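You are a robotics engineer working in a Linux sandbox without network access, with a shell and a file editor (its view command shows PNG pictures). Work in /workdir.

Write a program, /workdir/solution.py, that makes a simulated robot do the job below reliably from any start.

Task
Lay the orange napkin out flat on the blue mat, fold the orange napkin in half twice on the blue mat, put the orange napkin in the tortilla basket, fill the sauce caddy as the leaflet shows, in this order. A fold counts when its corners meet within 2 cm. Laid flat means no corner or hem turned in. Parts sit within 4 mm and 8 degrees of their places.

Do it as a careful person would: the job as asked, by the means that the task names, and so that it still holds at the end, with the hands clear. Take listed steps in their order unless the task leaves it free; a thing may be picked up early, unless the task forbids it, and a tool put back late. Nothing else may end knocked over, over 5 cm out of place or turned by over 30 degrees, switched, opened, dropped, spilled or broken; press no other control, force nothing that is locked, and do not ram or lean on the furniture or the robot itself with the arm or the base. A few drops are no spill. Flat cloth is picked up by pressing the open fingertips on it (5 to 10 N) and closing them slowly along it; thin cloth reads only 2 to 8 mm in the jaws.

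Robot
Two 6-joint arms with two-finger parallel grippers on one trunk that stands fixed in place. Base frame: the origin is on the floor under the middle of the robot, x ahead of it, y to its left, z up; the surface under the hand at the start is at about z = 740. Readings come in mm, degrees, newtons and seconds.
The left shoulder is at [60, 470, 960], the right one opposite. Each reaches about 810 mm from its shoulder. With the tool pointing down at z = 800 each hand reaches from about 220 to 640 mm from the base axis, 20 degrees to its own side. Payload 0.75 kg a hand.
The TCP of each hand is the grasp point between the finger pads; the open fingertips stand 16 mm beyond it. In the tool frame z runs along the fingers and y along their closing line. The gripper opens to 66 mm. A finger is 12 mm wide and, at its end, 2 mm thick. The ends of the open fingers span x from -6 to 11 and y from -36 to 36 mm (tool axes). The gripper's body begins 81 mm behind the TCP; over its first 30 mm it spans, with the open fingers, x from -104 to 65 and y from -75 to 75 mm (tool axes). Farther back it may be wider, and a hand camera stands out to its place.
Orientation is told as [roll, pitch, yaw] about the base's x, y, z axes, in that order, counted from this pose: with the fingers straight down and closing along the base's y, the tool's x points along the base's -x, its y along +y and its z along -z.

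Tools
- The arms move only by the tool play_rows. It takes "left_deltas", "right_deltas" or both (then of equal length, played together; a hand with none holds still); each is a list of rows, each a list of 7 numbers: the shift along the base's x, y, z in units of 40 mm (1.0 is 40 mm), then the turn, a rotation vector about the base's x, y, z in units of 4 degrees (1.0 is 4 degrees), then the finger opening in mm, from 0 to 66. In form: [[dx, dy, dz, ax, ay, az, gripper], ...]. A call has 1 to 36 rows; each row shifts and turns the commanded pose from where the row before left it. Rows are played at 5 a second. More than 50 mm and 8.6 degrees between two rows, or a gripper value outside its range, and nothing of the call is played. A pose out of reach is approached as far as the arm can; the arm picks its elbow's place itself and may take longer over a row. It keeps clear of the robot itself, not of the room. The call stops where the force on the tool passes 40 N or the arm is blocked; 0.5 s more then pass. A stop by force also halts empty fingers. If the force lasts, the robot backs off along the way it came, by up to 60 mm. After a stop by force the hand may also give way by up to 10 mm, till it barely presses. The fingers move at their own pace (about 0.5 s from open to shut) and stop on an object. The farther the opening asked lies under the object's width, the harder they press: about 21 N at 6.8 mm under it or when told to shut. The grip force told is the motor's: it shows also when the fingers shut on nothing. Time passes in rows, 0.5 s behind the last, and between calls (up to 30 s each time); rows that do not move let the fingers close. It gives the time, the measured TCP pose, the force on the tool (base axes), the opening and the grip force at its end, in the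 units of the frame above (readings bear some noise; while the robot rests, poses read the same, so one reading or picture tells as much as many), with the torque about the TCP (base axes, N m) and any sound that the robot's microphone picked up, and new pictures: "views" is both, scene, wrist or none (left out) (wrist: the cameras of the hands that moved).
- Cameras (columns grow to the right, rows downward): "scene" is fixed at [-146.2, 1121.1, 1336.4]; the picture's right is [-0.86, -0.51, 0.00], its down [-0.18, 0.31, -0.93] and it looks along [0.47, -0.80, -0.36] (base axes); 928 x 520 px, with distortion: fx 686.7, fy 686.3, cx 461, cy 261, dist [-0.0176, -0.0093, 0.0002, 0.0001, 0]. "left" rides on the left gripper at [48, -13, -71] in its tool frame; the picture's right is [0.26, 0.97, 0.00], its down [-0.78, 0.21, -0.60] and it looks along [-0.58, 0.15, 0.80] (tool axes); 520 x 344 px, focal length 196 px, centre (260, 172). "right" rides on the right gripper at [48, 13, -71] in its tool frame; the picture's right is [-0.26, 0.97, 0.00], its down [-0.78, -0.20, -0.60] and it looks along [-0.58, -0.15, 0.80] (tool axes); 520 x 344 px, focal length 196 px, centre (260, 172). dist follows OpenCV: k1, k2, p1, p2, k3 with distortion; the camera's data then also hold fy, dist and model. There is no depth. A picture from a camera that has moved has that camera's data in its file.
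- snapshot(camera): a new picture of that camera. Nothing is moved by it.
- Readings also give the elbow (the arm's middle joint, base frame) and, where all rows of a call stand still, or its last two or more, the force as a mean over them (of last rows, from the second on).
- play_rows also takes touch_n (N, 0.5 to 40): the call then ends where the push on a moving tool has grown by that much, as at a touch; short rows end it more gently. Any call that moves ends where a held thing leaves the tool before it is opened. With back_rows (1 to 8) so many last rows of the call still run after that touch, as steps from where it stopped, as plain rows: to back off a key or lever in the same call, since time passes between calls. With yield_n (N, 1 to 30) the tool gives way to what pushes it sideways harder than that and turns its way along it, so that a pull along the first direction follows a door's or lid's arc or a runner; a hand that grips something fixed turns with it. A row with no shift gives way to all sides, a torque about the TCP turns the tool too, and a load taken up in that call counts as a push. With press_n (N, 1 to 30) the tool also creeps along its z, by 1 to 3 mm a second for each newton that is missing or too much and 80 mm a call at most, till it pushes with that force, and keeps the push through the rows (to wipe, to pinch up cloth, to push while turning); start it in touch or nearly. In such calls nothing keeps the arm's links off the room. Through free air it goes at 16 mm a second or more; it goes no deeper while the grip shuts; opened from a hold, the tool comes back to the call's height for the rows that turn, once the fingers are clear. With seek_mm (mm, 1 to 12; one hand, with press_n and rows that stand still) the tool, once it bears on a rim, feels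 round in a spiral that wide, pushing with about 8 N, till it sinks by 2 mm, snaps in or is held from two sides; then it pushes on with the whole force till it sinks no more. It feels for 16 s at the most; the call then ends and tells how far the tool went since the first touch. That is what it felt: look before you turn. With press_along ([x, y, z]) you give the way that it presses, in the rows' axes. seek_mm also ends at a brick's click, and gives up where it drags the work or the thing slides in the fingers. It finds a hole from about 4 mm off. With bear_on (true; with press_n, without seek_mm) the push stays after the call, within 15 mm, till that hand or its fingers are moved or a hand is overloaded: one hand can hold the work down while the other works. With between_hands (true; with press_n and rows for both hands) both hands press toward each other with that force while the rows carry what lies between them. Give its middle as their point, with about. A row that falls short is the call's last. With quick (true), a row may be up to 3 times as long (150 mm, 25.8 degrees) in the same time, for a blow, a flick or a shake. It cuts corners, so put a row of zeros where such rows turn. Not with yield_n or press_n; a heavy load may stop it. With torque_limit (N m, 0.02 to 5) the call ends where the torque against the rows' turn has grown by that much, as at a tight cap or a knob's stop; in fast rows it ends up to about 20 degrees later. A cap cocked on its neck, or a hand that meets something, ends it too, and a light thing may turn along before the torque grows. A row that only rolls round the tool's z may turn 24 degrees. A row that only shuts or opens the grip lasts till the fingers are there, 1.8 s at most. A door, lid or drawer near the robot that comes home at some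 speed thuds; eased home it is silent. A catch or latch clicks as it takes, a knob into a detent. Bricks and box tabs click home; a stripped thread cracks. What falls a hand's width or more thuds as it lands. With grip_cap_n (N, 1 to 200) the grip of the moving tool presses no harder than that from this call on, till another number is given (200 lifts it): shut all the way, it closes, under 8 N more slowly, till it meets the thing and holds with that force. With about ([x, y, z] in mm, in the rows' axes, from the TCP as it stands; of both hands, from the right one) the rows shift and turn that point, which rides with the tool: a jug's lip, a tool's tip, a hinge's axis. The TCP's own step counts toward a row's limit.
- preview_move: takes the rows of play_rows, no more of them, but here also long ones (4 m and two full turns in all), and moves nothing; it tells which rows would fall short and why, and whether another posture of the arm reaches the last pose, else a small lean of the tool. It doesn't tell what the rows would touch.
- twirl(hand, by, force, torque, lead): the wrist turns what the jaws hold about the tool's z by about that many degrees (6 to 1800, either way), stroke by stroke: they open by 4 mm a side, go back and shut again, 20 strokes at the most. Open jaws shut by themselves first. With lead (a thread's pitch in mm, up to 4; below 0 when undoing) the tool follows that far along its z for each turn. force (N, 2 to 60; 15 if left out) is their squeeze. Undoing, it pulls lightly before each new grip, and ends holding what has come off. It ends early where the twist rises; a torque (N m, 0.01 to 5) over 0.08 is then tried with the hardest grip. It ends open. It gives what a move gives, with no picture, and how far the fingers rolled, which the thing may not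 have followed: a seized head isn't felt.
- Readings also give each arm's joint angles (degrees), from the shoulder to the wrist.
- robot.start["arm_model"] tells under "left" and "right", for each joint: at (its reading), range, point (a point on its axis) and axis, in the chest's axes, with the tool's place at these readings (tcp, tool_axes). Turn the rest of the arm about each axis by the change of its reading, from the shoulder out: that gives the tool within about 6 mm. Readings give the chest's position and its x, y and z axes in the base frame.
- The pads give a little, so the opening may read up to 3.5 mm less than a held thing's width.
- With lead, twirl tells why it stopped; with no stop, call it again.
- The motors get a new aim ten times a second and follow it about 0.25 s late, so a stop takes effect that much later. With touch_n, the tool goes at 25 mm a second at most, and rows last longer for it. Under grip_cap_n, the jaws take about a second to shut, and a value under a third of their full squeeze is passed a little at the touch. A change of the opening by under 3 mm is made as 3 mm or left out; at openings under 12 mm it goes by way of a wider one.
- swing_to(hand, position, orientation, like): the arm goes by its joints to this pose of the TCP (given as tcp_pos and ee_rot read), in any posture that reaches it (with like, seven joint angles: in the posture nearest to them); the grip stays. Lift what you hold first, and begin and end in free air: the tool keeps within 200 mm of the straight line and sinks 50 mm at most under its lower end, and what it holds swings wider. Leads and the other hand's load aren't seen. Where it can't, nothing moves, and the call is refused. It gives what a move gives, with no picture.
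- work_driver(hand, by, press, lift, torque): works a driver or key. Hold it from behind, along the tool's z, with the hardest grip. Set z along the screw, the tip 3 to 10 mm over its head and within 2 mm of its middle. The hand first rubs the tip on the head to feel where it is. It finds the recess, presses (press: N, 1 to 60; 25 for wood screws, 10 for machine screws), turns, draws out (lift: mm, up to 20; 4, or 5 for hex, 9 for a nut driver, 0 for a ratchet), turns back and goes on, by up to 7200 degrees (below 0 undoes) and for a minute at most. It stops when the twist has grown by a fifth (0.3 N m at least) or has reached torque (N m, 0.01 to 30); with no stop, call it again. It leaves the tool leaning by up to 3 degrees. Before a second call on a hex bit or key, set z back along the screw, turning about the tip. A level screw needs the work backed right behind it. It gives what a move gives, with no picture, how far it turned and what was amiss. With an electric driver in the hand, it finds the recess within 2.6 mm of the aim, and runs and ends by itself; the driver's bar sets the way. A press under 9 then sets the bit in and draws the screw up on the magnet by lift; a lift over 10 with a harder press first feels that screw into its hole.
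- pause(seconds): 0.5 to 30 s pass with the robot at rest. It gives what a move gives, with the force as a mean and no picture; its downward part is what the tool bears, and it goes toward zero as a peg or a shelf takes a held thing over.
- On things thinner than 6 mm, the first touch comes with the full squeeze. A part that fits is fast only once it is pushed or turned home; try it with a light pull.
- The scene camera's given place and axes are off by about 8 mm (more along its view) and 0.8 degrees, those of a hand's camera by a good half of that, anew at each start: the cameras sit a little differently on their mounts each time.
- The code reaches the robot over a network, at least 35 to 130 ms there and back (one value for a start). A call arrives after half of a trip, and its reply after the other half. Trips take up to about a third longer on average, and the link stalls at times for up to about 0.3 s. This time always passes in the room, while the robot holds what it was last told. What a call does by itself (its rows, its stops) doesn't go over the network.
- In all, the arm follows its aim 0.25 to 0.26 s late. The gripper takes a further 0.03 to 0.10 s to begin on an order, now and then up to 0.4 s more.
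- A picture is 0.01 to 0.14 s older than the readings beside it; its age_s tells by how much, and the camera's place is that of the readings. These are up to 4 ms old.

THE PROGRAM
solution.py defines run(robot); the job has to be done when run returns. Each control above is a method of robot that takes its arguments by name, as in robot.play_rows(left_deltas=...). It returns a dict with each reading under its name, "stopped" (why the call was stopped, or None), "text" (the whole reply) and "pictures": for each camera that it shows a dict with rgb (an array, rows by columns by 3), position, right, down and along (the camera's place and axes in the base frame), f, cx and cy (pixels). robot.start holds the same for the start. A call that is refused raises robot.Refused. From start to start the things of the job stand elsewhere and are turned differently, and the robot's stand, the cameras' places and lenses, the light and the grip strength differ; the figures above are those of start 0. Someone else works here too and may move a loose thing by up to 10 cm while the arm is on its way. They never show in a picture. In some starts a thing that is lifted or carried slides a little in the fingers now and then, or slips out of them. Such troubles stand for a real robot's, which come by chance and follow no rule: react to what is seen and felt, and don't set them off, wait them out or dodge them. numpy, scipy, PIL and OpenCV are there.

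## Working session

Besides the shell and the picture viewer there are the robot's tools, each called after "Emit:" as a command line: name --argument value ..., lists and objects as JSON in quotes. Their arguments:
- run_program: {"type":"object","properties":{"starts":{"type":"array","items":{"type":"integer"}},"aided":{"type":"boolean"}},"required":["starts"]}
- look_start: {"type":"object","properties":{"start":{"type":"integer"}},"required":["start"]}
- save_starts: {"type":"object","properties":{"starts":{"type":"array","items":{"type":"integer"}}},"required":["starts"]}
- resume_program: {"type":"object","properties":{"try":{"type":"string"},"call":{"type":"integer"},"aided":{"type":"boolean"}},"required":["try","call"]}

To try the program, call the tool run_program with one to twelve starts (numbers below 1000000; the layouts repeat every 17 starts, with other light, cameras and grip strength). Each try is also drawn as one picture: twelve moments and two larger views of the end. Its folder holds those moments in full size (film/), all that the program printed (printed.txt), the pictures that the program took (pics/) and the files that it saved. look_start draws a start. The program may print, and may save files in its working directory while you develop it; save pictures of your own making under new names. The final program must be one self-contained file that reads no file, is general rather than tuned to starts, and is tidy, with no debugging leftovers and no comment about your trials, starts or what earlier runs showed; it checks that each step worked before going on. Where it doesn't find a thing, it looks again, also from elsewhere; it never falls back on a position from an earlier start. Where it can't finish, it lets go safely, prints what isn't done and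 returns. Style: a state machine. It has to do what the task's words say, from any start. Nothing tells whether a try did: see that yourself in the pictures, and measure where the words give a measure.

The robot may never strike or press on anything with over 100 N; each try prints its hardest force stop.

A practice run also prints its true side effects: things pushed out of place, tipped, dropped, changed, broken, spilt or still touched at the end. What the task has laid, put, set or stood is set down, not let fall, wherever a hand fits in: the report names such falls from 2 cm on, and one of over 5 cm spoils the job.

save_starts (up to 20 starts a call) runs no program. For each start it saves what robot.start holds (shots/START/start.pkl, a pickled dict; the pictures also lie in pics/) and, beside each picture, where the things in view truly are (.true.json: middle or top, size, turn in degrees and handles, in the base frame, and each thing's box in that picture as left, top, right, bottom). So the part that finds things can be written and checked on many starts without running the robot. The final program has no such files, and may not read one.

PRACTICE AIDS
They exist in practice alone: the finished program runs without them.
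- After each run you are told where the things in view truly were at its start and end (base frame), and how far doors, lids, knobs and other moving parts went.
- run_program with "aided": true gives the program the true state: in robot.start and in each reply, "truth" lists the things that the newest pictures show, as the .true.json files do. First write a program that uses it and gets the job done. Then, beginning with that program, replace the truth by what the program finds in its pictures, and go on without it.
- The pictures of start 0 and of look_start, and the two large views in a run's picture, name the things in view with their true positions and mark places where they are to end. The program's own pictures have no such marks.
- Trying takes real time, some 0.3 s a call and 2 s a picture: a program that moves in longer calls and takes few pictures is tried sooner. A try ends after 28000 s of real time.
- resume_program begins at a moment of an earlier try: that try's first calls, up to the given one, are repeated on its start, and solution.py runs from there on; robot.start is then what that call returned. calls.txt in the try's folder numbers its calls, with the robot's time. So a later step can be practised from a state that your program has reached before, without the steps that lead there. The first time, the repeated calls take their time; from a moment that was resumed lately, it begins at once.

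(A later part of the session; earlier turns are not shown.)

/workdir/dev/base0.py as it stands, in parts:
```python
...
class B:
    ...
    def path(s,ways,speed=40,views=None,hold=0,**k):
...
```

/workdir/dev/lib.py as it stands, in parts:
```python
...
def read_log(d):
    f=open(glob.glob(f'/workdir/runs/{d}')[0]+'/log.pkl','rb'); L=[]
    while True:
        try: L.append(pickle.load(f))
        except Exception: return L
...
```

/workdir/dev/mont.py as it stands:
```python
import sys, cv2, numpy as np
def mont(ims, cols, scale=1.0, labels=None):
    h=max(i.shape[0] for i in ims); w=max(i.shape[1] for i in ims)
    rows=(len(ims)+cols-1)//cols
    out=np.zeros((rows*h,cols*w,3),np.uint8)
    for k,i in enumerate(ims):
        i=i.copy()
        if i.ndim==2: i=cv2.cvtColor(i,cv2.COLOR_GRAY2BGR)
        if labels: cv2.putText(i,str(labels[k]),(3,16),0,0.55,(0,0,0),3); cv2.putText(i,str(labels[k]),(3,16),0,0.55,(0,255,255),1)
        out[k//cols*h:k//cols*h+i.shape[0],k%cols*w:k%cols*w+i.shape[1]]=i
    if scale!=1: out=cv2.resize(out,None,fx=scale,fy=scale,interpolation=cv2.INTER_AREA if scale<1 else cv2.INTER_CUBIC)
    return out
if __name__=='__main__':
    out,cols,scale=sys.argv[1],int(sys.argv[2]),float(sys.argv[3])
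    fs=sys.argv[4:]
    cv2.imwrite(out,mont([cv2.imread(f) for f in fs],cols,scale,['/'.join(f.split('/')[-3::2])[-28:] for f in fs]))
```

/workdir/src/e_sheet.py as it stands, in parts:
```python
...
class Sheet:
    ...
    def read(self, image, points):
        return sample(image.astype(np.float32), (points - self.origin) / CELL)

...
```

View /workdir/tmp/a.png

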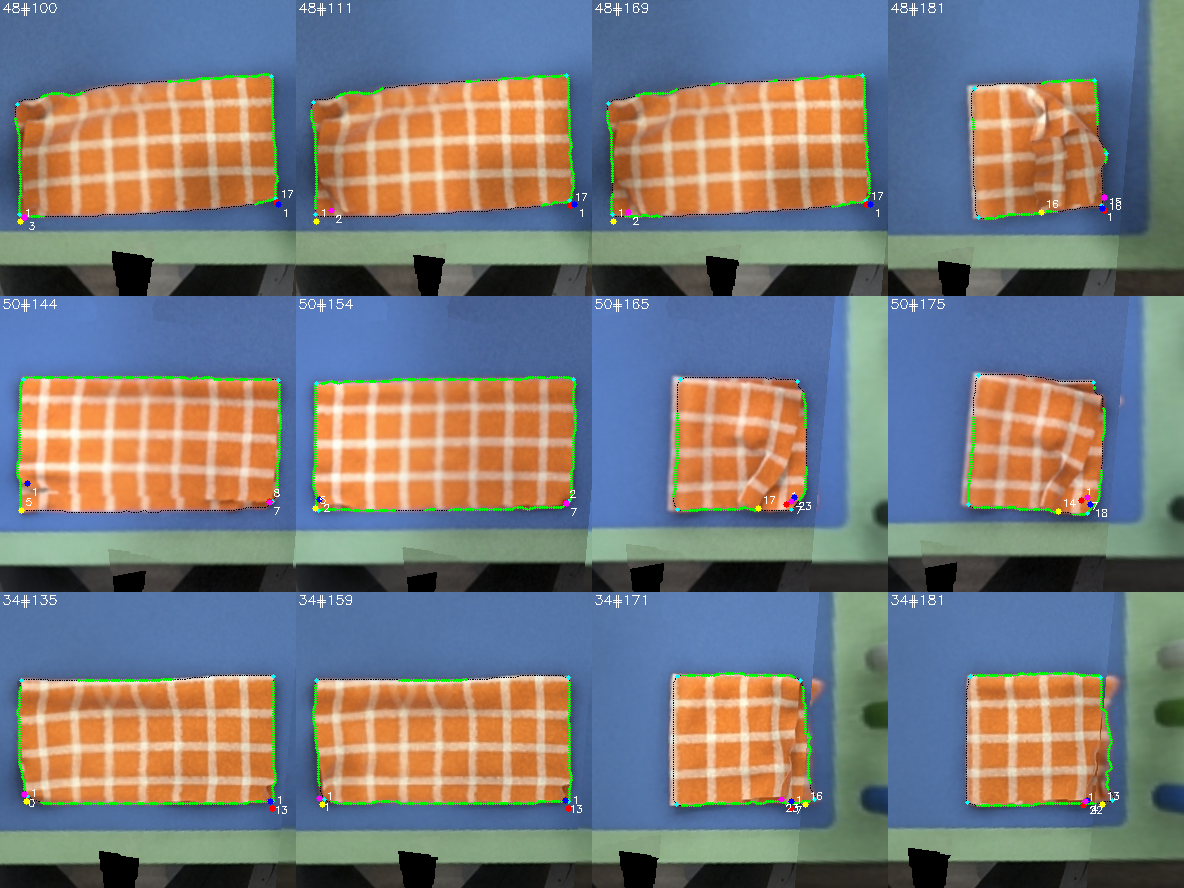

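```bash
cd /workdir; cat > dev/pin.py <<'E'
exec(open('/workdir/dev/lib.py').read())
import collections
P=[]
for d in sorted(glob.glob(f'/workdir/runs/{sys.argv[1]}_*')):
    L=read_log(os.path.basename(d)); M=[(n,k) for n,name,k,r in L if name=='mark']
    for i,(n,k) in enumerate(M):
        if k['name']=='pinch':
            k=dict(k,num=int(d.split('start')[1]),call=n); nx=[q for m,q in M[i+1:i+4] if q['name']=='mid2']; k['behind']=nx[0]['behind'] if nx and k['_st']=='fold_twice' else None; P.append(k)
def tab(Q,*keys):
    G=collections.defaultdict(list)
    for k in Q: G[tuple(k[a] for a in keys)].append(k['_ok'])
    print(keys,'  '.join('%s %d/%d'%(','.join(map(str,g)),sum(v),len(v)) for g,v in sorted(G.items())))
N=[k for k in P if k['k']=='N']; tab(N,'F','n')
E=[k for k in P if k['k']!='N' and k['_st'] in('spread','fold_once')]; tab(E,'n'); E0=[k for k in E if k['n']==0]
for ks in(('k',),('F',),('roll','un'),('s',),('_st',),('op',),('k','F'),('k','roll')): tab(E0,*ks)
for k in E:
    if not k['_ok']: print(k['num'],k['call'],k['s'],k['k'],k['n'],k['op'],k['roll'],k['un'],k['F'],k['w'],k['_point'].round(),k['_pose'][1][2].round(1),round(k['rl'],1),'tilt',np.degrees(np.arcsin(k['_pose'][0][2,0])).round()) if k['n']==0 else 0
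print('fold2')
for k in P:
    if k['_st']=='fold_twice': print(k['num'],k['call'],k['op'],k['roll'],k['un'],k['F'],k['w'],k['behind'],k['_pose'][1][2].round(1))
E
python3 dev/pin.py 027
```

```text
('F', 'n') 4.5,0 49/50  4.5,1 1/1  7.0,0 65/66  7.0,1 1/1
('n',) 0 84/100  1 4/16  2 2/12
('k',) E 56/64  S 28/36
('F',) 4.5 39/54  7.0 45/46
('roll', 'un') 4,0.0 33/38  5,1.2 27/28  8,1.0 24/34
('s',) l 42/50  r 42/50
('_st',) fold_once 14/16  spread 70/84
('op',) 36 4/4  38 33/40  43 10/12  45 37/44
('k', 'F') E,4.5 22/30  E,7.0 34/34  S,4.5 17/24  S,7.0 11/12
('k', 'roll') E,4 22/24  E,5 19/20  E,8 15/20  S,4 11/14  S,5 8/8  S,8 9/14
34 91 r S 0 38 4 0.0 4.5 (0.0, 0.0, 0.0) [ 313. -175.] 745.4 3.9 tilt 0.0
34 126 l S 0 43 8 1.0 4.5 (0.0, 0.0, 0.0) [567. 112.] 748.4 -2.1 tilt -37.0
35 69 l S 0 45 8 1.0 7.0 (0.7, 0.7, 0.0) [446. -18.] 746.2 0.4 tilt -25.0
35 93 r S 0 38 8 1.0 4.5 (0.0, 0.0, 0.0) [ 303. -136.] 744.7 -0.5 tilt -0.0
35 109 r E 0 45 8 1.0 4.5 (0.0, 0.0, 0.0) [ 313. -135.] 744.7 -0.5 tilt -1.0
40 291 r E 0 45 8 1.0 4.5 (0.0, 0.0, 0.0) [ 351. -181.] 745.6 -0.2 tilt -6.0
40 313 r E 0 38 8 1.0 4.5 (0.0, 0.0, 0.0) [ 345. -183.] 745.7 0.5 tilt -7.0
45 344 r E 0 45 4 0.0 4.5 (0.0, 0.0, 0.0) [ 288. -185.] 744.0 4.2 tilt -12.0
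46 101 r S 0 38 8 1.0 4.5 (0.0, 0.0, 0.0) [ 313. -161.] 742.5 -0.3 tilt -0.0
46 120 r E 0 45 4 0.0 4.5 (7.8, 0.0, 0.0) [ 318. -159.] 742.7 4.0 tilt -0.0
47 333 l E 0 38 5 1.2 4.5 (19.4, 0.0, 0.0) [436.  79.] 744.0 -0.4 tilt -13.0
48 69 l E 0 45 8 1.0 4.5 (0.0, 0.0, 0.0) [433.  48.] 744.7 0.6 tilt -6.0
48 252 l S 0 38 4 0.0 4.5 (4.3, 4.3, 0.0) [377.  52.] 744.3 4.1 tilt -6.0
48 277 l E 0 45 8 1.0 4.5 (0.0, 0.0, 0.0) [397.  63.] 744.3 0.1 tilt -6.0
49 270 l S 0 38 8 1.0 4.5 (0.0, 0.0, 0.0) [418.  55.] 745.4 -0.0 tilt -19.0
50 124 l S 0 43 4 0.0 4.5 (0.6, 0.6, 0.3) [557. 114.] 746.7 1.9 tilt -19.0
fold2
34 142 41 8 0.0 4.5 (8.2, 8.2, 1.7) 0.5189076662063599 745.0
34 163 46 8 0.0 7.0 (2.4, 2.4, 2.4) 0.0 744.4
45 294 41 4 0.0 7.0 (1.4, 1.4, 1.4) 0.9738392233848572 746.2
45 308 46 4 0.0 7.0 (3.6, 3.6, 1.9) 0.0 746.5
46 156 41 8 0.0 7.0 (21.8, 20.7, 1.7) 1.0 745.9
46 170 46 4 0.0 7.0 (1.7, 1.7, 1.7) 0.0 747.0
46 273 41 8 1.0 7.0 (2.0, 2.0, 2.0) 0.0 747.0
47 268 41 8 1.0 7.0 (1.6, 1.6, 1.6) 0.0 743.9
48 104 41 8 0.0 4.5 (1.6, 1.6, 1.6) 1.0 743.5
48 115 46 8 1.0 4.5 (1.6, 1.6, 1.6) 1.0 743.5
48 126 51 8 1.0 4.5 (1.9, 1.9, 1.9) 1.0 743.1
48 140 51 8 1.0 4.5 (2.2, 2.2, 2.2) 1.0 743.0
48 162 51 8 1.0 4.5 (1.6, 1.6, 1.6) 1.0 743.6
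48 173 51 4 0.0 4.5 (2.2, 2.2, 2.2) 0.0 743.1
48 330 41 8 0.0 4.5 (2.4, 2.4, 2.4) 0.0 742.8
50 158 41 8 0.0 4.5 (1.6, 1.6, 1.6) 0.0 745.7
```

```bash
cd /workdir; cat > dev/t38.py <<'E'
exec(open('/workdir/dev/lib.py').read())
W=[];N={}
for d in sorted(glob.glob('/workdir/runs/027_*')):
    for n,name,k,r in read_log(os.path.basename(d)):
        if name=='mark' and k['name']=='pinch':
            if k['w'][0]>3: W.append((k['k'],k['op'],k['w'][0],k['w'][2]))
            if k['k']=='N': N.setdefault(k['F'],[]).append(k['w'][2])
for kk in 'NES': print(kk,sorted(w[2] for w in W if w[0]==kk))
for F,w in N.items(): print(F,np.histogram(w,[0,1,1.4,1.7,2,2.4,3,4,6,20])[0])
E
python3 dev/t38.py; cat dev/t22.py; for s in 41 47 49; do echo "--- $s"; grep -h "== \(state to=take\|stock\|plan\|pre\|gripped\|slide\|sight\|peck\|sunk\|seated\|fallen\|spot\|dropped\)\|stopped\|thud" runs/027_start$s/dev.txt | awk '/state to=spread/{exit} {print}' | sed -e 's/== //' -e 's/lags=.*//' -e 's/leaflet=.*//' -e 's/\.[0-9]\b//g' -e 's/the commanded.*one//' | cut -c1-120 | head -38 | tr '\n' '|'; echo; done
```

```text
N [3.1, 3.1, 3.3, 3.3, 3.4, 3.4, 3.4, 3.5, 3.7, 3.7, 3.7, 4.0, 4.1, 4.1, 4.2, 4.3, 4.4, 4.4, 4.7, 4.8, 4.8, 4.9, 5.4, 5.4, 5.5, 5.7, 5.8, 5.9, 5.9, 5.9, 5.9, 5.9, 6.1, 6.5, 6.5, 6.6, 6.6, 6.7, 6.8, 6.8, 6.8, 6.8, 6.8, 7.0, 7.1, 7.1, 7.4, 7.4, 7.6, 7.8, 7.8, 7.8, 7.8, 8.0, 8.1, 8.1, 8.2, 8.2, 8.2, 8.5, 8.6, 8.6, 8.8, 8.8]
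E [3.7, 4.1, 4.1, 4.8, 4.9, 5.1, 7.1, 7.4, 7.8, 7.8, 8.2, 8.3, 8.4, 16.7, 18.6, 19.0, 19.2, 19.2, 19.4, 19.4, 19.9, 22.4, 22.8]
S [3.4, 3.4, 3.6, 4.3, 6.5, 6.8, 7.1, 7.6, 8.2, 8.5, 18.5, 18.5, 21.8, 22.1, 22.1, 25.2, 25.8]
7.0 [ 1  0  2 13 21 15  8  4  3]
4.5 [ 1  0  3  9  9 14  5  3  7]
exec(open('/workdir/dev/lib.py').read())
I=[];Lb=[]
for a in sys.argv[1:]:
    s,n=a.split('#'); pre='026' if '_' not in s else s.split('_')[0]; s=s.split('_')[-1]
    r=Run(f'{pre}_start{s}'); x=[x for x in r.raws if x[0]==int(n) and x[1] in HANDS][-1]
    I.append(r.bgr(*x)[0:300,60:460]); Lb.append(a)
cv2.imwrite('/workdir/tmp/a.png',mont(I,4,1,Lb))
--- 41
stock caddy=[620,-375,50] places={'red':[313,-446],'gre':[526,-606],'yel':[413,-383],'sal':[419,-321],'pep':[365,-511],'|state to=take_stock n=30 t=41 |stock caddy=[620,-375,50] places={'red':[312,-446],'gre':[526,-606],'yel':[413,-383],'sal':[418,-321],'pep':[323,-318],'|plan k=redbottle best=[1,8,61,-40] |pre k=redbottle d=[0,-0] |gripped w=34 offset=[5,-0,45] |slide d=1 best=51 zero=45 |sight d=[0,0,-0] n=214 |slide d=1 best=38 zero=30 |sight d=[1,0,-0] n=158 |peck tried=[-0,0] |sunk z=746 |seated k=redbottle ok=True |plan k=greenbottle best=[4,20,-48,-60] |pre k=greenbottle d=[0,0] |gripped w=34 offset=[20,0,40] |slide d=5 best=30 zero=17 |sight d=[-0,-0,-0] n=95 |slide d=3 best=23 zero=18 |sight d=[0,-0,-0] n=89 |peck tried=[2,-0] |sunk z=773 |peck tried=[-0,0] |sunk z=752 |seated k=greenbottle ok=True |plan k=yellowbottle best=[6,8,45,7] |pre k=yellowbottle d=[-0,0] |gripped w=35 offset=[7,-0,44] |slide d=0 best=66 zero=66 |sight d=[-1,1,0] n=153 |slide d=0 best=58 zero=58 |sight d=[0,-0,0] n=75 |peck tried=[0,0] |sunk z=751 |seated k=yellowbottle ok=True |plan k=saltshaker best=[2,8,-39,114] |pre k=saltshaker d=[0,0] |gripped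 w=34 offset=[7,0,45] |
--- 47
stock caddy=[567,-359,355] places={'red':[366,-542],'gre':[348,-351],'yel':[275,-306],'sal':[438,-494],'pep':[415,-323],|state to=take_stock n=30 t=40 |stock caddy=[567,-359,355] places={'red':[366,-543],'gre':[348,-352],'yel':[275,-306],'sal':[437,-494],'pep':[415,-322],|plan k=redbottle best=[1,8,-45,81] |pre k=redbottle d=[-0,-0] |gripped w=34 offset=[6,-0,44] |slide d=2 best=51 zero=26 |sight d=[0,0,-0] n=218 |slide d=2 best=55 zero=22 |sight d=[0,0,-0] n=189 |peck tried=[1,0] |sunk z=745 |seated k=redbottle ok=True |plan k=greenbottle best=[6,20,78,103] |pre k=greenbottle d=[0,0] |gripped w=35 offset=[18,-0,42] |slide d=0 best=46 zero=46 |sight d=[-0,0,-0] n=54 |slide d=0 best=58 zero=58 |sight d=[-0,-0,0] n=14 |peck tried=[0,-0] |sunk z=746 |seated k=greenbottle ok=True |plan k=yellowbottle best=[7,8,-10,-51] |pre k=yellowbottle d=[0,-0] |gripped w=34 offset=[6,-0,45] |state to=take_stock n=89 t=135 |stock caddy=[567,-359,355] places={'sal':[415,-324],'pep':[283,-423],'chi':[438,-495]} |state to=take_stock n=110 t=167 |stock caddy=[567,-359,355] places={'sal':[415,-325],'pep':[437,-495],'chi':[283,-423]} |state to=take_stock n=131 t=200 |stock caddy=[567,-359,355] places={'sal':[415,-324],'pep':[438,-494],'chi':[284,-422]} |state to=take_stock n=152 t=233 |stock caddy=[567,-359,355] places={'sal':[415,-324],'pep':[283,-424],'chi':[438,-495]} |state to=take_stock n=173 t=266 |stock caddy=[567,-359,355] places={'sal':[415,-325],'pep':[437,-494],'chi':[283,-424]} |230 play_ w10 t 363 {'touch_n': 4} stopped in row 3 (left hand): the force on the tool changed by as much as was asked; |341 play_ w9 t 577 {'touch_n': 4} stopped in row 6 (right hand): the force on the tool changed by as much as was asked; |
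--- 49
stock caddy=[606,-482,72] places={'red':[377,-332],'gre':[549,-322],'sal':[280,-295],'pep':[467,-294],'chi':[322,-534]} |stock caddy=[606,-482,72] places={'red':[376,-332],'gre':[549,-322],'sal':[467,-294],'pep':[321,-534],'chi':[280,-296]} |stock caddy=[607,-482,72] places={'red':[378,-332],'gre':[550,-322],'sal':[281,-295],'pep':[467,-294],'chi':[322,-534]} |state to=take_stock n=50 t=77 |stock caddy=[606,-482,72] places={'red':[377,-332],'gre':[549,-322],'sal':[282,-295],'pep':[466,-294],'chi':[322,-534]} |fallen k=yellowbottle place=[380,-356,288] cost=5 turned=0 tilt=-37 |74 play_ w5 t 122  stopped in row 9 (right hand): the force on the tool passed its limit at 52 N (the readings are from |75 play_ w4 t 124  stopped in row 7 (right hand): the force on the tool passed its limit at 46 N (the readings are from |state to=take_stock n=76 t=126 |stock caddy=[606,-482,72] places={'red':[378,-332],'gre':[549,-322],'sal':[466,-294],'pep':[320,-533],'chi':[280,-295]} |fallen k=yellowbottle place=[379,-357,287] cost=5 turned=0 tilt=-37 |100 play_ w4 t 169  stopped in row 9 (right hand): the force on the tool passed its limit at 50 N (the readings are from|101 play_ w6 t 171  stopped in row 7 (right hand): the force on the tool passed its limit at 45 N (the readings are from|state to=take_stock n=102 t=173 |stock caddy=[607,-482,72] places={'red':[379,-332],'gre':[550,-321],'sal':[281,-295],'pep':[467,-294],'chi':[321,-534]} |fallen k=yellowbottle place=[380,-354,282] cost=7 turned=0 tilt=-37 |126 play_ w4 t 217  stopped in row 8 (right hand): the force on the tool passed its limit at 46 N (the readings are from|127 play_ w5 t 219  stopped in row 8 (right hand): the force on the tool passed its limit at 43 N (the readings are from|state to=take_stock n=128 t=221 |stock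 caddy=[606,-482,72] places={'red':[378,-332],'gre':[549,-322],'sal':[281,-294],'pep':[467,-293],'chi':[322,-533]} |fallen k=yellowbottle place=[379,-356,289] cost=6 turned=0 tilt=-37 |152 play_ w4 t 265  stopped in row 8 (right hand): the force on the tool passed its limit at 57 N (the readings are from|153 play_ w4 t 267  stopped in row 7 (right hand): the force on the tool passed its limit at 43 N (the readings are from|state to=take_stock n=154 t=269 |stock caddy=[606,-482,72] places={'red':[378,-332],'gre':[549,-322],'sal':[466,-294],'pep':[321,-533],'chi':[281,-295]} |fallen k=yellowbottle place=[375,-372,291] cost=3 turned=0 tilt=-37 |178 play_ w4 t 313  stopped in row 8 (right hand): the force on the tool passed its limit at 46 N (the readings are from|179 play_ w4 t 315  stopped in row 8 (right hand): the force on the tool passed its limit at 47 N (the readings are from|state to=take_stock n=180 t=318 |stock caddy=[606,-482,72] places={'red':[379,-332],'gre':[550,-322],'sal':[281,-295],'pep':[466,-294],'chi':[322,-534]} |fallen k=yellowbottle place=[386,-353,275] cost=7 turned=0 tilt=-37 |204 play_ w5 t 362  stopped in row 9 (right hand): the force on the tool passed its limit at 48 N (the readings are from|205 play_ w5 t 364  stopped in row 8 (right hand): the force on the tool passed its limit at 41 N (the readings are from|242 play_ w28 t 434 {'touch_n': 4} stopped in row 7 (right hand): the force on the tool changed by as much as was asked;|258 play_ w39 t 466 {'touch_n': 4} stopped in row 7 (right hand): the force on the tool changed by as much as was asked;|311 play_ w18 t 568 {'touch_n': 4} stopped in row 6 (right hand): the force on the tool changed by as much as was asked;|
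```

```bash
cd /workdir; grep -n "" runs/027_start47/dev.txt | awk -F: '/k=yellowbottle d=/{f=1} f{print; if(++c>7) exit}' | cut -c1-230; for s in 41 40 45 44; do echo "--- $s"; grep -h "== \(state to=take\|state to=stand\|plan\|pre\|peck\|sunk\|seated\|fallen\|spot\|dropped\|shaker\)\|stopped\|thud" runs/027_start$s/dev.txt | awk '/touch_n/{exit} {print}' | sed -e 's/== //' -e 's/lags=.*//' -e 's/leaflet=.*//' -e 's/\.[0-9]\b//g' -e 's/the commanded.*one//' -e 's/state to=//' -e 's/best=//' -e 's/tried=//' -e 's/k=//' -e 's/looks=.*//' | cut -c1-130 | tail -n +$([ $s = 41 ] && echo 18 || echo 1) | head -48 | tr '\n' '|'; echo; done
```

```text
119:== pre k=yellowbottle d=[0.6,-0.4] 
120:85 play_ w3 t 125.0   r [ 278 -310  810] [ -1  -8 -12] F[-1  0  2] w58.0 C [[590,429,741],[584,293,741],[693,325,758],[682,424,741]] 0.31 
121:86 play_ w5 t 127.7   r [ 276 -309  802] [ -1  -8 -12] F[1 0 3] w34.8 C [[590,429,741],[584,293,741],[693,325,758],[682,424,741]] 0.31 
122:87 snaps w1 t None {'camera': 'right'}  C [[590,429,741],[584,293,741],[693,325,758],[682,424,741]] 0.31 
123:== gripped w=34.8 offset=[6.4,-0.0,45.3] 
124:88 play_ w13 t 132.8   r [ 633 -342  958] [  4 -10 -54] F[-10  -2  -3] w17.4 C [[590,429,741],[584,293,741],[693,325,758],[682,424,741]] 0.31 
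125:89 play_ w6 t 135.2   r [ 633 -342  973] [  6 -11 -54] F[10  3  2] w57.5 C [[590,429,741],[584,293,741],[693,325,758],[682,424,741]] 0.31 
126:== state to=take_stock n=89 t=135.2 
--- 41
seated yellowbottle ok=True |shaker at=[419,-320] |shaker at=[324,-317] |shaker at=[366,-511] |plan saltshaker [2,8,-39,114] |pre saltshaker d=[0,0] |peck [1,-0] |sunk z=743 |seated saltshaker ok=True |plan peppershaker [4,26,-25,87] |pre peppershaker d=[-1,-0] |peck [0,-0] |sunk z=768 |peck [-0,1] |sunk z=768 |peck [-2,-1] |sunk z=768 |peck [1,1] |sunk z=768 |peck [6,-2] |sunk z=768 |peck [0,-2] |sunk z=768 |peck [1,0] |sunk z=768 |peck [-0,2] |sunk z=768 |peck [-2,1] |sunk z=768 |peck [4,-1] |sunk z=768 |sunk z=740 |take_stock n=214 t=288 |shaker at=[419,-321] |shaker at=[324,-317] |plan peppershaker [4,20,-25,79] |pre peppershaker d=[0,-0] |peck [0,-0] |sunk z=762 |peck [-1,1] |sunk z=744 |seated peppershaker ok=True |plan chilishaker [13,32,78,51] |pre chilishaker d=[-1,2] |peck [-0,-1] |sunk z=748 |seated chilishaker ok=True |
--- 40
take_stock n=30 t=40 |plan redbottle [0,8,-18,26] |pre redbottle d=[0,0] |peck [0,0] |sunk z=747 |seated redbottle ok=True |plan greenbottle [4,14,-10,8] |pre greenbottle d=[1,0] |peck [-0,0] |sunk z=747 |seated greenbottle ok=True |plan yellowbottle [4,20,-37,14] |pre yellowbottle d=[0,-0] |peck [0,1] |sunk z=746 |seated yellowbottle ok=True |shaker at=[439,-419] |shaker at=[360,-437] |shaker at=[331,-353] |plan saltshaker [13,32,-24,-57] |pre saltshaker d=[1,-0] |sunk z=739 |take_stock n=127 t=180 |shaker at=[439,-419] |shaker at=[361,-438] |shaker at=[333,-355] |plan saltshaker [8,-16,22,-153] |pre saltshaker d=[0,-0] |peck [-0,-0] |sunk z=732 |seated saltshaker ok=True |plan peppershaker [9,26,55,-68] |pre peppershaker d=[-1,1] |peck [-0,-0] |sunk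 z=747 |seated peppershaker ok=True |plan chilishaker [3,8,46,-111] |pre chilishaker d=[-0,1] |peck [1,0] |sunk z=759 |peck [-1,0] |sunk z=747 |seated chilishaker ok=True |
--- 45
take_stock n=30 t=41 |plan redbottle [0,8,-11,-6] |pre redbottle d=[0,0] |dropped  |take_stock n=50 t=78 |stand_up n=61 t=94 |fallen redbottle place=[289,-495,180] cost=47 turned=180 tilt=37 |take_stock n=85 t=130 |stand_up n=96 t=145 |fallen redbottle place=[289,-496,179] cost=47 turned=180 tilt=37 |take_stock n=120 t=182 |stand_up n=131 t=197 |fallen redbottle place=[289,-495,180] cost=47 turned=180 tilt=37 |take_stock n=155 t=233 |stand_up n=166 t=248 |fallen redbottle place=[289,-495,180] cost=47 turned=180 tilt=37 |take_stock n=190 t=285 |stand_up n=201 t=300 |fallen redbottle place=[289,-496,179] cost=47 turned=180 tilt=37 |
--- 44
take_stock n=30 t=39 |plan redbottle [1,8,39,91] |pre redbottle d=[0,0] |peck [1,0] |sunk z=746 |seated redbottle ok=True |plan greenbottle [6,20,32,114] |pre greenbottle d=[1,2] |dropped  |take_stock n=68 t=103 |stand_up n=79 t=118 |fallen greenbottle place=[318,-576,190] cost=5 turned=0 tilt=-30 |take_stock n=100 t=155 |stand_up n=111 t=173 |fallen greenbottle place=[318,-576,190] cost=5 turned=0 tilt=-30 |take_stock n=132 t=209 |stand_up n=143 t=227 |fallen greenbottle place=[317,-576,190] cost=5 turned=0 tilt=-30 |take_stock n=164 t=264 |stand_up n=175 t=282 |fallen greenbottle place=[318,-576,189] cost=5 turned=0 tilt=-30 |take_stock n=196 t=318 |stand_up n=207 t=336 |fallen greenbottle place=[318,-576,190] cost=5 turned=0 tilt=-30 |
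```

```bash
cd /workdir; wc -l src/*.py; cat src/a_core.py
```

```text
   328 src/a_core.py
   146 src/b_calib.py
   180 src/c_rig.py
   115 src/d_room.py
   205 src/e_sheet.py
   209 src/f_cloth.py
   304 src/g_napkin.py
   332 src/h_things.py
   377 src/i_caddy.py
   197 src/m_job.py
    93 src/z_dev.py
  2486 total
"""Spread and fold the napkin, lay it in the basket, then fill the sauce caddy.

Lengths are in mm and angles in degrees. All poses are true poses in the base
frame: each arm first calibrates itself on the mat and on its own fingers.
"""
import functools
import itertools
import re

import cv2
import numpy as np
from scipy.ndimage import (gaussian_filter, gaussian_filter1d, map_coordinates, maximum_filter,
                           maximum_filter1d, median_filter)
from scipy.optimize import least_squares

HANDS = ("left", "right")
UP = np.array([0.0, 0.0, 1.0])
TABLE_Z = 740.0
MAT_Z = 742.0
MAT_HALF = np.array([190.0, 200.0])
OPEN = 66.0
TIP = np.array([3.5, 0.0, 16.0])    # middle between the fingertips, tool frame
WRIST_REACH = 592.0                 # from the shoulder to the wrist, with a margin
HAND_LENGTH = 200.0                 # from the wrist to the TCP
LEAST_RISE = 12.5                   # of the upper arm over the level
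LINK_LENGTH = 305.0                 # upper arm and forearm

# Balls (x, y, z in the tool frame, radius) that cover the hand's body and one shut finger.
BODY = np.array([[-3, y, -96, 21] for y in np.linspace(-56, 56, 6)]
                + [[x, y, z, radius] for y in (-12, 12) for x, z, radius in
                   ((48, -78, 17), (25, -88, 13), (-38, -122, 20), (-64, -116, 22), (-88, -104, 21))]
                + [[0, 0, -130, 38], [0, 0, -168, 42]])
FINGER = np.array([[3, 2, 11, 5], [3, 4, -3, 8], [2, 7, -19, 13], [12, 11, -44, 15], [-12, 11, -44, 15],
                   [-2, 20, -70, 22]])

# Outline of the two open fingers in the left camera's view (tool frame):
# inner edge, tip, outer edge. The right camera sees its mirror image.
FINGERS = np.array([
    [[-14.6, -35.3, -46.7], [-1.4, -32.9, 16.1], [9.0, -32.9, 16.1], [21.2, -50.8, -36.7]],
    [[-14.8, 33.1, -46.7], [-1.4, 32.9, 16.0], [8.8, 32.9, 16.1], [18.0, 43.6, -22.0]]])


class Trouble(Exception):
    """The job cannot go on."""


# ---------------------------------------------------------------- geometry

def unit(v):
    return np.asarray(v, float) / (np.linalg.norm(v) + 1e-9)


def norm(v):
    return np.linalg.norm(v, axis=-1)


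def wrap(angle, period=360.0):
    return (angle + period / 2) % period - period / 2


def bearing(v):
    return np.degrees(np.arctan2(v[1], v[0]))


def along(angle):
    return np.array([np.cos(np.radians(angle)), np.sin(np.radians(angle))])


def across(v):
    """The plane vector turned by a quarter turn to the left."""
    return np.array([-v[1], v[0]])


def at(xy, z):
    return np.array([xy[0], xy[1], z], float)


def turn(rotvec):
    return cv2.Rodrigues(np.radians(np.asarray(rotvec, float)))[0]


def turn_of(matrix):
    return np.degrees(cv2.Rodrigues(np.asarray(matrix, float))[0].ravel())


def turn2(angle):
    return turn([0, 0, angle])[:2, :2]


def tool(heading, tilt=0.0, roll=0.0):
    """Tool axes: the camera looks towards `heading`, the fingers lean that way by `tilt`."""
    return turn([0, 0, heading]) @ turn([0, -tilt, 0]) @ turn([roll, 0, 0]) @ np.diag([-1.0, 1, -1])


def sample(image, pixels):
    return map_coordinates(image, [pixels[..., 1], pixels[..., 0]], order=1, mode="nearest")


class View:
    """A picture with the pose of its camera."""

    def __init__(self, picture, axes, position):
        self.rgb, self.axes, self.position = picture["rgb"], axes, position
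        self.focal = picture["f"]
        self.centre = np.array([picture["cx"], picture["cy"]]) - 0.5
        self.fingers = []

    def free(self):
        """The part of the picture that the fingers do not hide."""
        free = np.ones(self.rgb.shape[:2], np.uint8)
        for root, inner, outer, back in self.fingers:
            outline = [inner + 6 * (root - inner), inner, outer, outer + 9 * (back - outer)]
            cv2.fillPoly(free, [np.int32(outline)], 0)
        return cv2.erode(free, np.ones((7, 7)))

    def project(self, points):
        local = (np.asarray(points) - self.position) @ self.axes
        return local[..., :2] / np.maximum(local[..., 2:], 1.0) * self.focal + self.centre

    def rays(self, pixels):
        flat = (np.asarray(pixels, float) - self.centre) / self.focal
        return np.concatenate([flat, np.ones(flat.shape[:-1] + (1,))], -1) @ self.axes.T

    def on_plane(self, pixels, z):
        rays = self.rays(pixels)
        depth = (z - self.position[2]) / np.minimum(rays[..., 2:], -0.02)
        return self.position[:2] + depth * rays[..., :2]

    def shows(self, pixels, margin=0):
        size = np.array(self.rgb.shape[1::-1])
        return np.all((pixels >= margin) & (pixels <= size - 1 - margin), axis=-1)

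    def sees(self, pixels):
        return self.shows(pixels, 1) & (sample(self.free, pixels) > 0)


# ---------------------------------------------------------------- one arm

class Arm:
    """Kinematics of one arm, and the errors that lie between its readings and the truth."""

    JOINTS = [0, 1, 3, 4, 5, 6]
    # Spread of: six joint offsets, base shift, camera turn and camera shift on the hand.
    SPREAD = np.array([1.3, 0.6, 0.6, 3, 2, 3] + [5.0] * 3 + [0.45] * 3 + [4.5] * 3)
    # How far friction holds each joint back, and how far it sags under the wrist and the tool.
    PLAY = np.array([0.28, -0.12, 0.4, 0.07, 0.07, 0.29])
    SAG = np.array([[0, 0.49, 1.14, 0, 0, 0], [0, 1.0, -0.28, 1.95, 1.39, 0]])

    def __init__(self, side, start):
        model = start["arm_model"][side]
        chest = np.array(start["chest position"])
        self.side = side
        self.sign = 1 if side == "left" else -1
        self.zero = np.array(model["at"])[self.JOINTS]
        self.limits = np.array(model["range"])[self.JOINTS]
        self.joint_axes = [unit(a) for a in np.array(model["axis"])[self.JOINTS]]
        self.joint_points = np.array(model["point"])[self.JOINTS] + chest
        self.shoulder = self.joint_points[1]
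        u, _, v = np.linalg.svd(np.array(model["tool_axes"]).T)
        self.zero_pose = u @ v, np.array(model["tcp"]) + chest
        self.roll_sign = np.sign(self.joint_axes[5] @ self.zero_pose[0][:, 2])
        self.errors = np.zeros(15)
        self.grip = OPEN
        self.note(start)
        self.ways = np.zeros(6)                 # the way that each joint last turned
        self.lead = self.needed_lead(self.joints)    # from the tool to its command

    def note(self, reply):
        roll, pitch, yaw = reply[self.side + "_ee_rot"]
        self.read_axes = tool(yaw, -pitch, roll)
        self.read_tcp = np.array(reply[self.side + "_tcp_pos"])
        self.joints = np.array(reply[self.side + "_joint angles"])[self.JOINTS]
        self.width = reply[self.side + "_gripper_width"]
        self.force = np.array(reply[self.side + "_force"])

    def forward(self, joints):
        """Tool axes, TCP and Jacobian."""
        rot, shift, axes, points = np.eye(3), np.zeros(3), [], []
        for axis, point, angle in zip(self.joint_axes, self.joint_points, joints - self.zero):
            axes.append(rot @ axis)
            points.append(rot @ point + shift)
            step = turn(axes[-1] * angle)
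            rot, shift = step @ rot, step @ (shift - points[-1]) + points[-1]
        tcp = rot @ self.zero_pose[1] + shift
        jacobian = np.vstack([np.transpose(axes), np.radians(np.cross(axes, tcp - points).T)])
        return rot @ self.zero_pose[0], tcp, jacobian

    def solve(self, axes, tcp, joints):
        """Joint angles for a pose, going on from the given ones."""
        for _ in range(25):
            now_axes, now_tcp, jacobian = self.forward(joints)
            miss = np.r_[turn_of(axes @ now_axes.T), tcp - now_tcp]
            if norm(miss) < 0.05:
                break
            joints = joints + self.joint_step(jacobian, miss)
            joints[2] = max(joints[2], 12)
        return joints

    @staticmethod
    def joint_step(jacobian, motion):
        step = np.linalg.solve(jacobian.T @ jacobian + 0.003 * np.eye(6), jacobian.T @ motion)
        return step * min(1.0, 20 / (np.abs(step).max() + 1e-9))

    def needed_lead(self, joints):
        """The turn and shift by which the command must lead the tool against sag and friction."""
        axes, _, jacobian = self.forward(joints)
        hand = np.radians(np.cross(jacobian[:3].T, HAND_LENGTH * axes[:, 2])[:, 2])
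        levers = np.array([jacobian[5] - hand, jacobian[5]]) / 10
        play = self.PLAY + [0, abs(levers[0, 1]), 0, 0, 0, 0]
        return jacobian @ ((self.SAG * levers).sum(0) + self.ways * play)

    def leading(self, rows, press):
        """The rows to command so that the soft arm follows the given ones."""
        joints, led = self.joints, []
        strain = (self.lead - self.needed_lead(joints)) * bool(press)
        for row in rows:
            motion = np.r_[4 * np.array(row[3:6]), 40 * np.array(row[:3])]
            step = self.joint_step(self.forward(joints)[2], motion)
            joints = joints + step
            joints[2] = max(joints[2], 12)
            self.ways = np.clip(self.ways + 14 * step * (np.abs(step) > 0.02), -1, 1)
            self.lead[:3] = turn(motion[:3]) @ self.lead[:3]
            extra = self.needed_lead(joints) + strain - self.lead
            for share in (1, 0.5, 0.25, 0):
                whole = motion + share * extra
                if norm(whole[:3]) < 8.55 and norm(whole[3:]) < 49.8:
                    break
            self.lead = self.lead + share * extra
            led.append([*whole[3:] / 40, *whole[:3] / 4, row[6]])
        return np.array(led)

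    def follow(self, reply, rows, press):
        """Take in the reply to these rows; a press leaves the command behind and below the tool."""
        axes, tcp = self.read_axes, self.read_tcp
        self.note(reply)
        self.grip = float(rows[-1][6])
        if "now the measured one" in reply["text"]:
            self.lead = np.zeros(6)
        elif press:
            asked = np.sum(rows, 0)
            self.lead[:3] += 4 * asked[3:6] - turn_of(self.read_axes @ axes.T)
            self.lead[3:5] += 40 * asked[:2] - (self.read_tcp - tcp)[:2]
            reach = norm((self.read_tcp - self.shoulder)[:2]) / 1000
            self.lead[5] = self.needed_lead(self.joints)[5] - 4.5 * reach ** 2 * (press + 1.5)
        else:
            self.lead = self.needed_lead(self.joints)

    def correction(self, joints, errors):
        """The rigid motion that takes the hand as it is read to the hand as it is."""
        read_axes, read_tcp, _ = self.forward(joints)
        axes, tcp, _ = self.forward(joints + errors[:6])
        rot = axes @ read_axes.T
        return rot, tcp + errors[6:9] - rot @ read_tcp

    def pose(self):
        """True tool axes and the true place of the fingertips."""
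        rot, shift = self.correction(self.joints, self.errors)
        axes = rot @ self.read_axes
        return axes, rot @ self.read_tcp + shift + axes @ TIP

    def reading_for(self, axes, tip, joints):
        """The axes, TCP and joint angles that are read when the fingertips truly stand so."""
        offsets = self.errors[:6]
        joints = self.solve(axes, tip - axes @ TIP - self.errors[6:9], joints + offsets) - offsets
        if abs(wrap(joints[3])) > 130:
            joints[3:] = joints[3] + 180, -joints[4], joints[5] + 180
        joints[3], joints[5] = wrap(joints[3]), np.clip(wrap(joints[5]), -166, 166)
        return self.forward(joints)[:2] + (joints,)

    def overreach(self, axes, tip):
        """By about how much the wrist lies too far or too low for the arm; at most 0 if in reach."""
        span = tip - axes @ TIP - HAND_LENGTH * axes[:, 2] - self.shoulder
        length = norm(span)
        rise = np.arcsin(span[2] / length) + np.arccos(min(length / (2 * LINK_LENGTH), 1))
        return max(length - WRIST_REACH, 3 * (LEAST_RISE - np.degrees(rise)))

    def outward(self, point):
        return bearing(np.asarray(point)[:2] - self.shoulder[:2])

    def leaned(self, tip, axes, least=0.0):
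        """These tool axes, leaning away from the shoulder as far as it takes to reach the point."""
        sideways = at(-across(along(self.outward(tip))), 0)
        best = np.inf, axes
        for lean in np.arange(least, 70, 1.5):
            leaning = turn(lean * sideways) @ axes
            beyond = self.overreach(leaning, tip)
            if beyond <= 0:
                return leaning
            best = min(best, (beyond + lean / 20, leaning), key=lambda entry: entry[0])
        return best[1]

    def balls(self, axes, tip, opening=OPEN):
        """Centres and radii of balls that cover the hand and the forearm."""
        hand = np.vstack([BODY, FINGER + [0, opening / 2, 0, 0],
                          FINGER * [1, -1, 1, 1] - [0, opening / 2, 0, 0]])
        tcp = tip - axes @ TIP
        wrist = tcp - HAND_LENGTH * axes[:, 2]
        span = wrist - self.shoulder
        rise = np.sqrt(max(LINK_LENGTH ** 2 - span @ span / 4, 0))
        elbow = wrist - span / 2 + rise * unit(np.cross(np.cross(span, UP), span))
        forearm = np.linspace(wrist, elbow, 8)
        return np.vstack([tcp + hand[:, :3] @ axes.T, forearm]), np.r_[hand[:, 3], [40.0] * 8]

    def raw(self, picture):
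        """A picture of this hand's camera together with the arm's readings."""
        return dict(picture, joints=self.joints, tool=self.read_axes, tcp=self.read_tcp,
                    width=self.width)

    def mounted(self, raw, errors):
        """The view in the tool frame."""
        axes = raw["tool"].T @ np.column_stack([raw["right"], raw["down"], raw["along"]])
        position = raw["tool"].T @ (raw["position"] - raw["tcp"])
        return View(raw, turn(errors[9:12]) @ axes, position + errors[12:15])

    def view(self, raw, errors=None):
        """The view in the base frame."""
        errors = self.errors if errors is None else errors
        local = self.mounted(raw, errors)
        rot, shift = self.correction(raw["joints"], errors)
        position = rot @ (raw["tcp"] + raw["tool"] @ local.position) + shift
        view = View(raw, rot @ raw["tool"] @ local.axes, position)
        view.fingers = local.project(self.fingers(raw["width"]))
        return view

    def fingers(self, opening=OPEN):
        inward = np.array([[[0, 1, 0]], [[0, -1, 0]]]) * (OPEN - opening) / 2
        return (FINGERS + inward) * [1, self.sign, 1]
```

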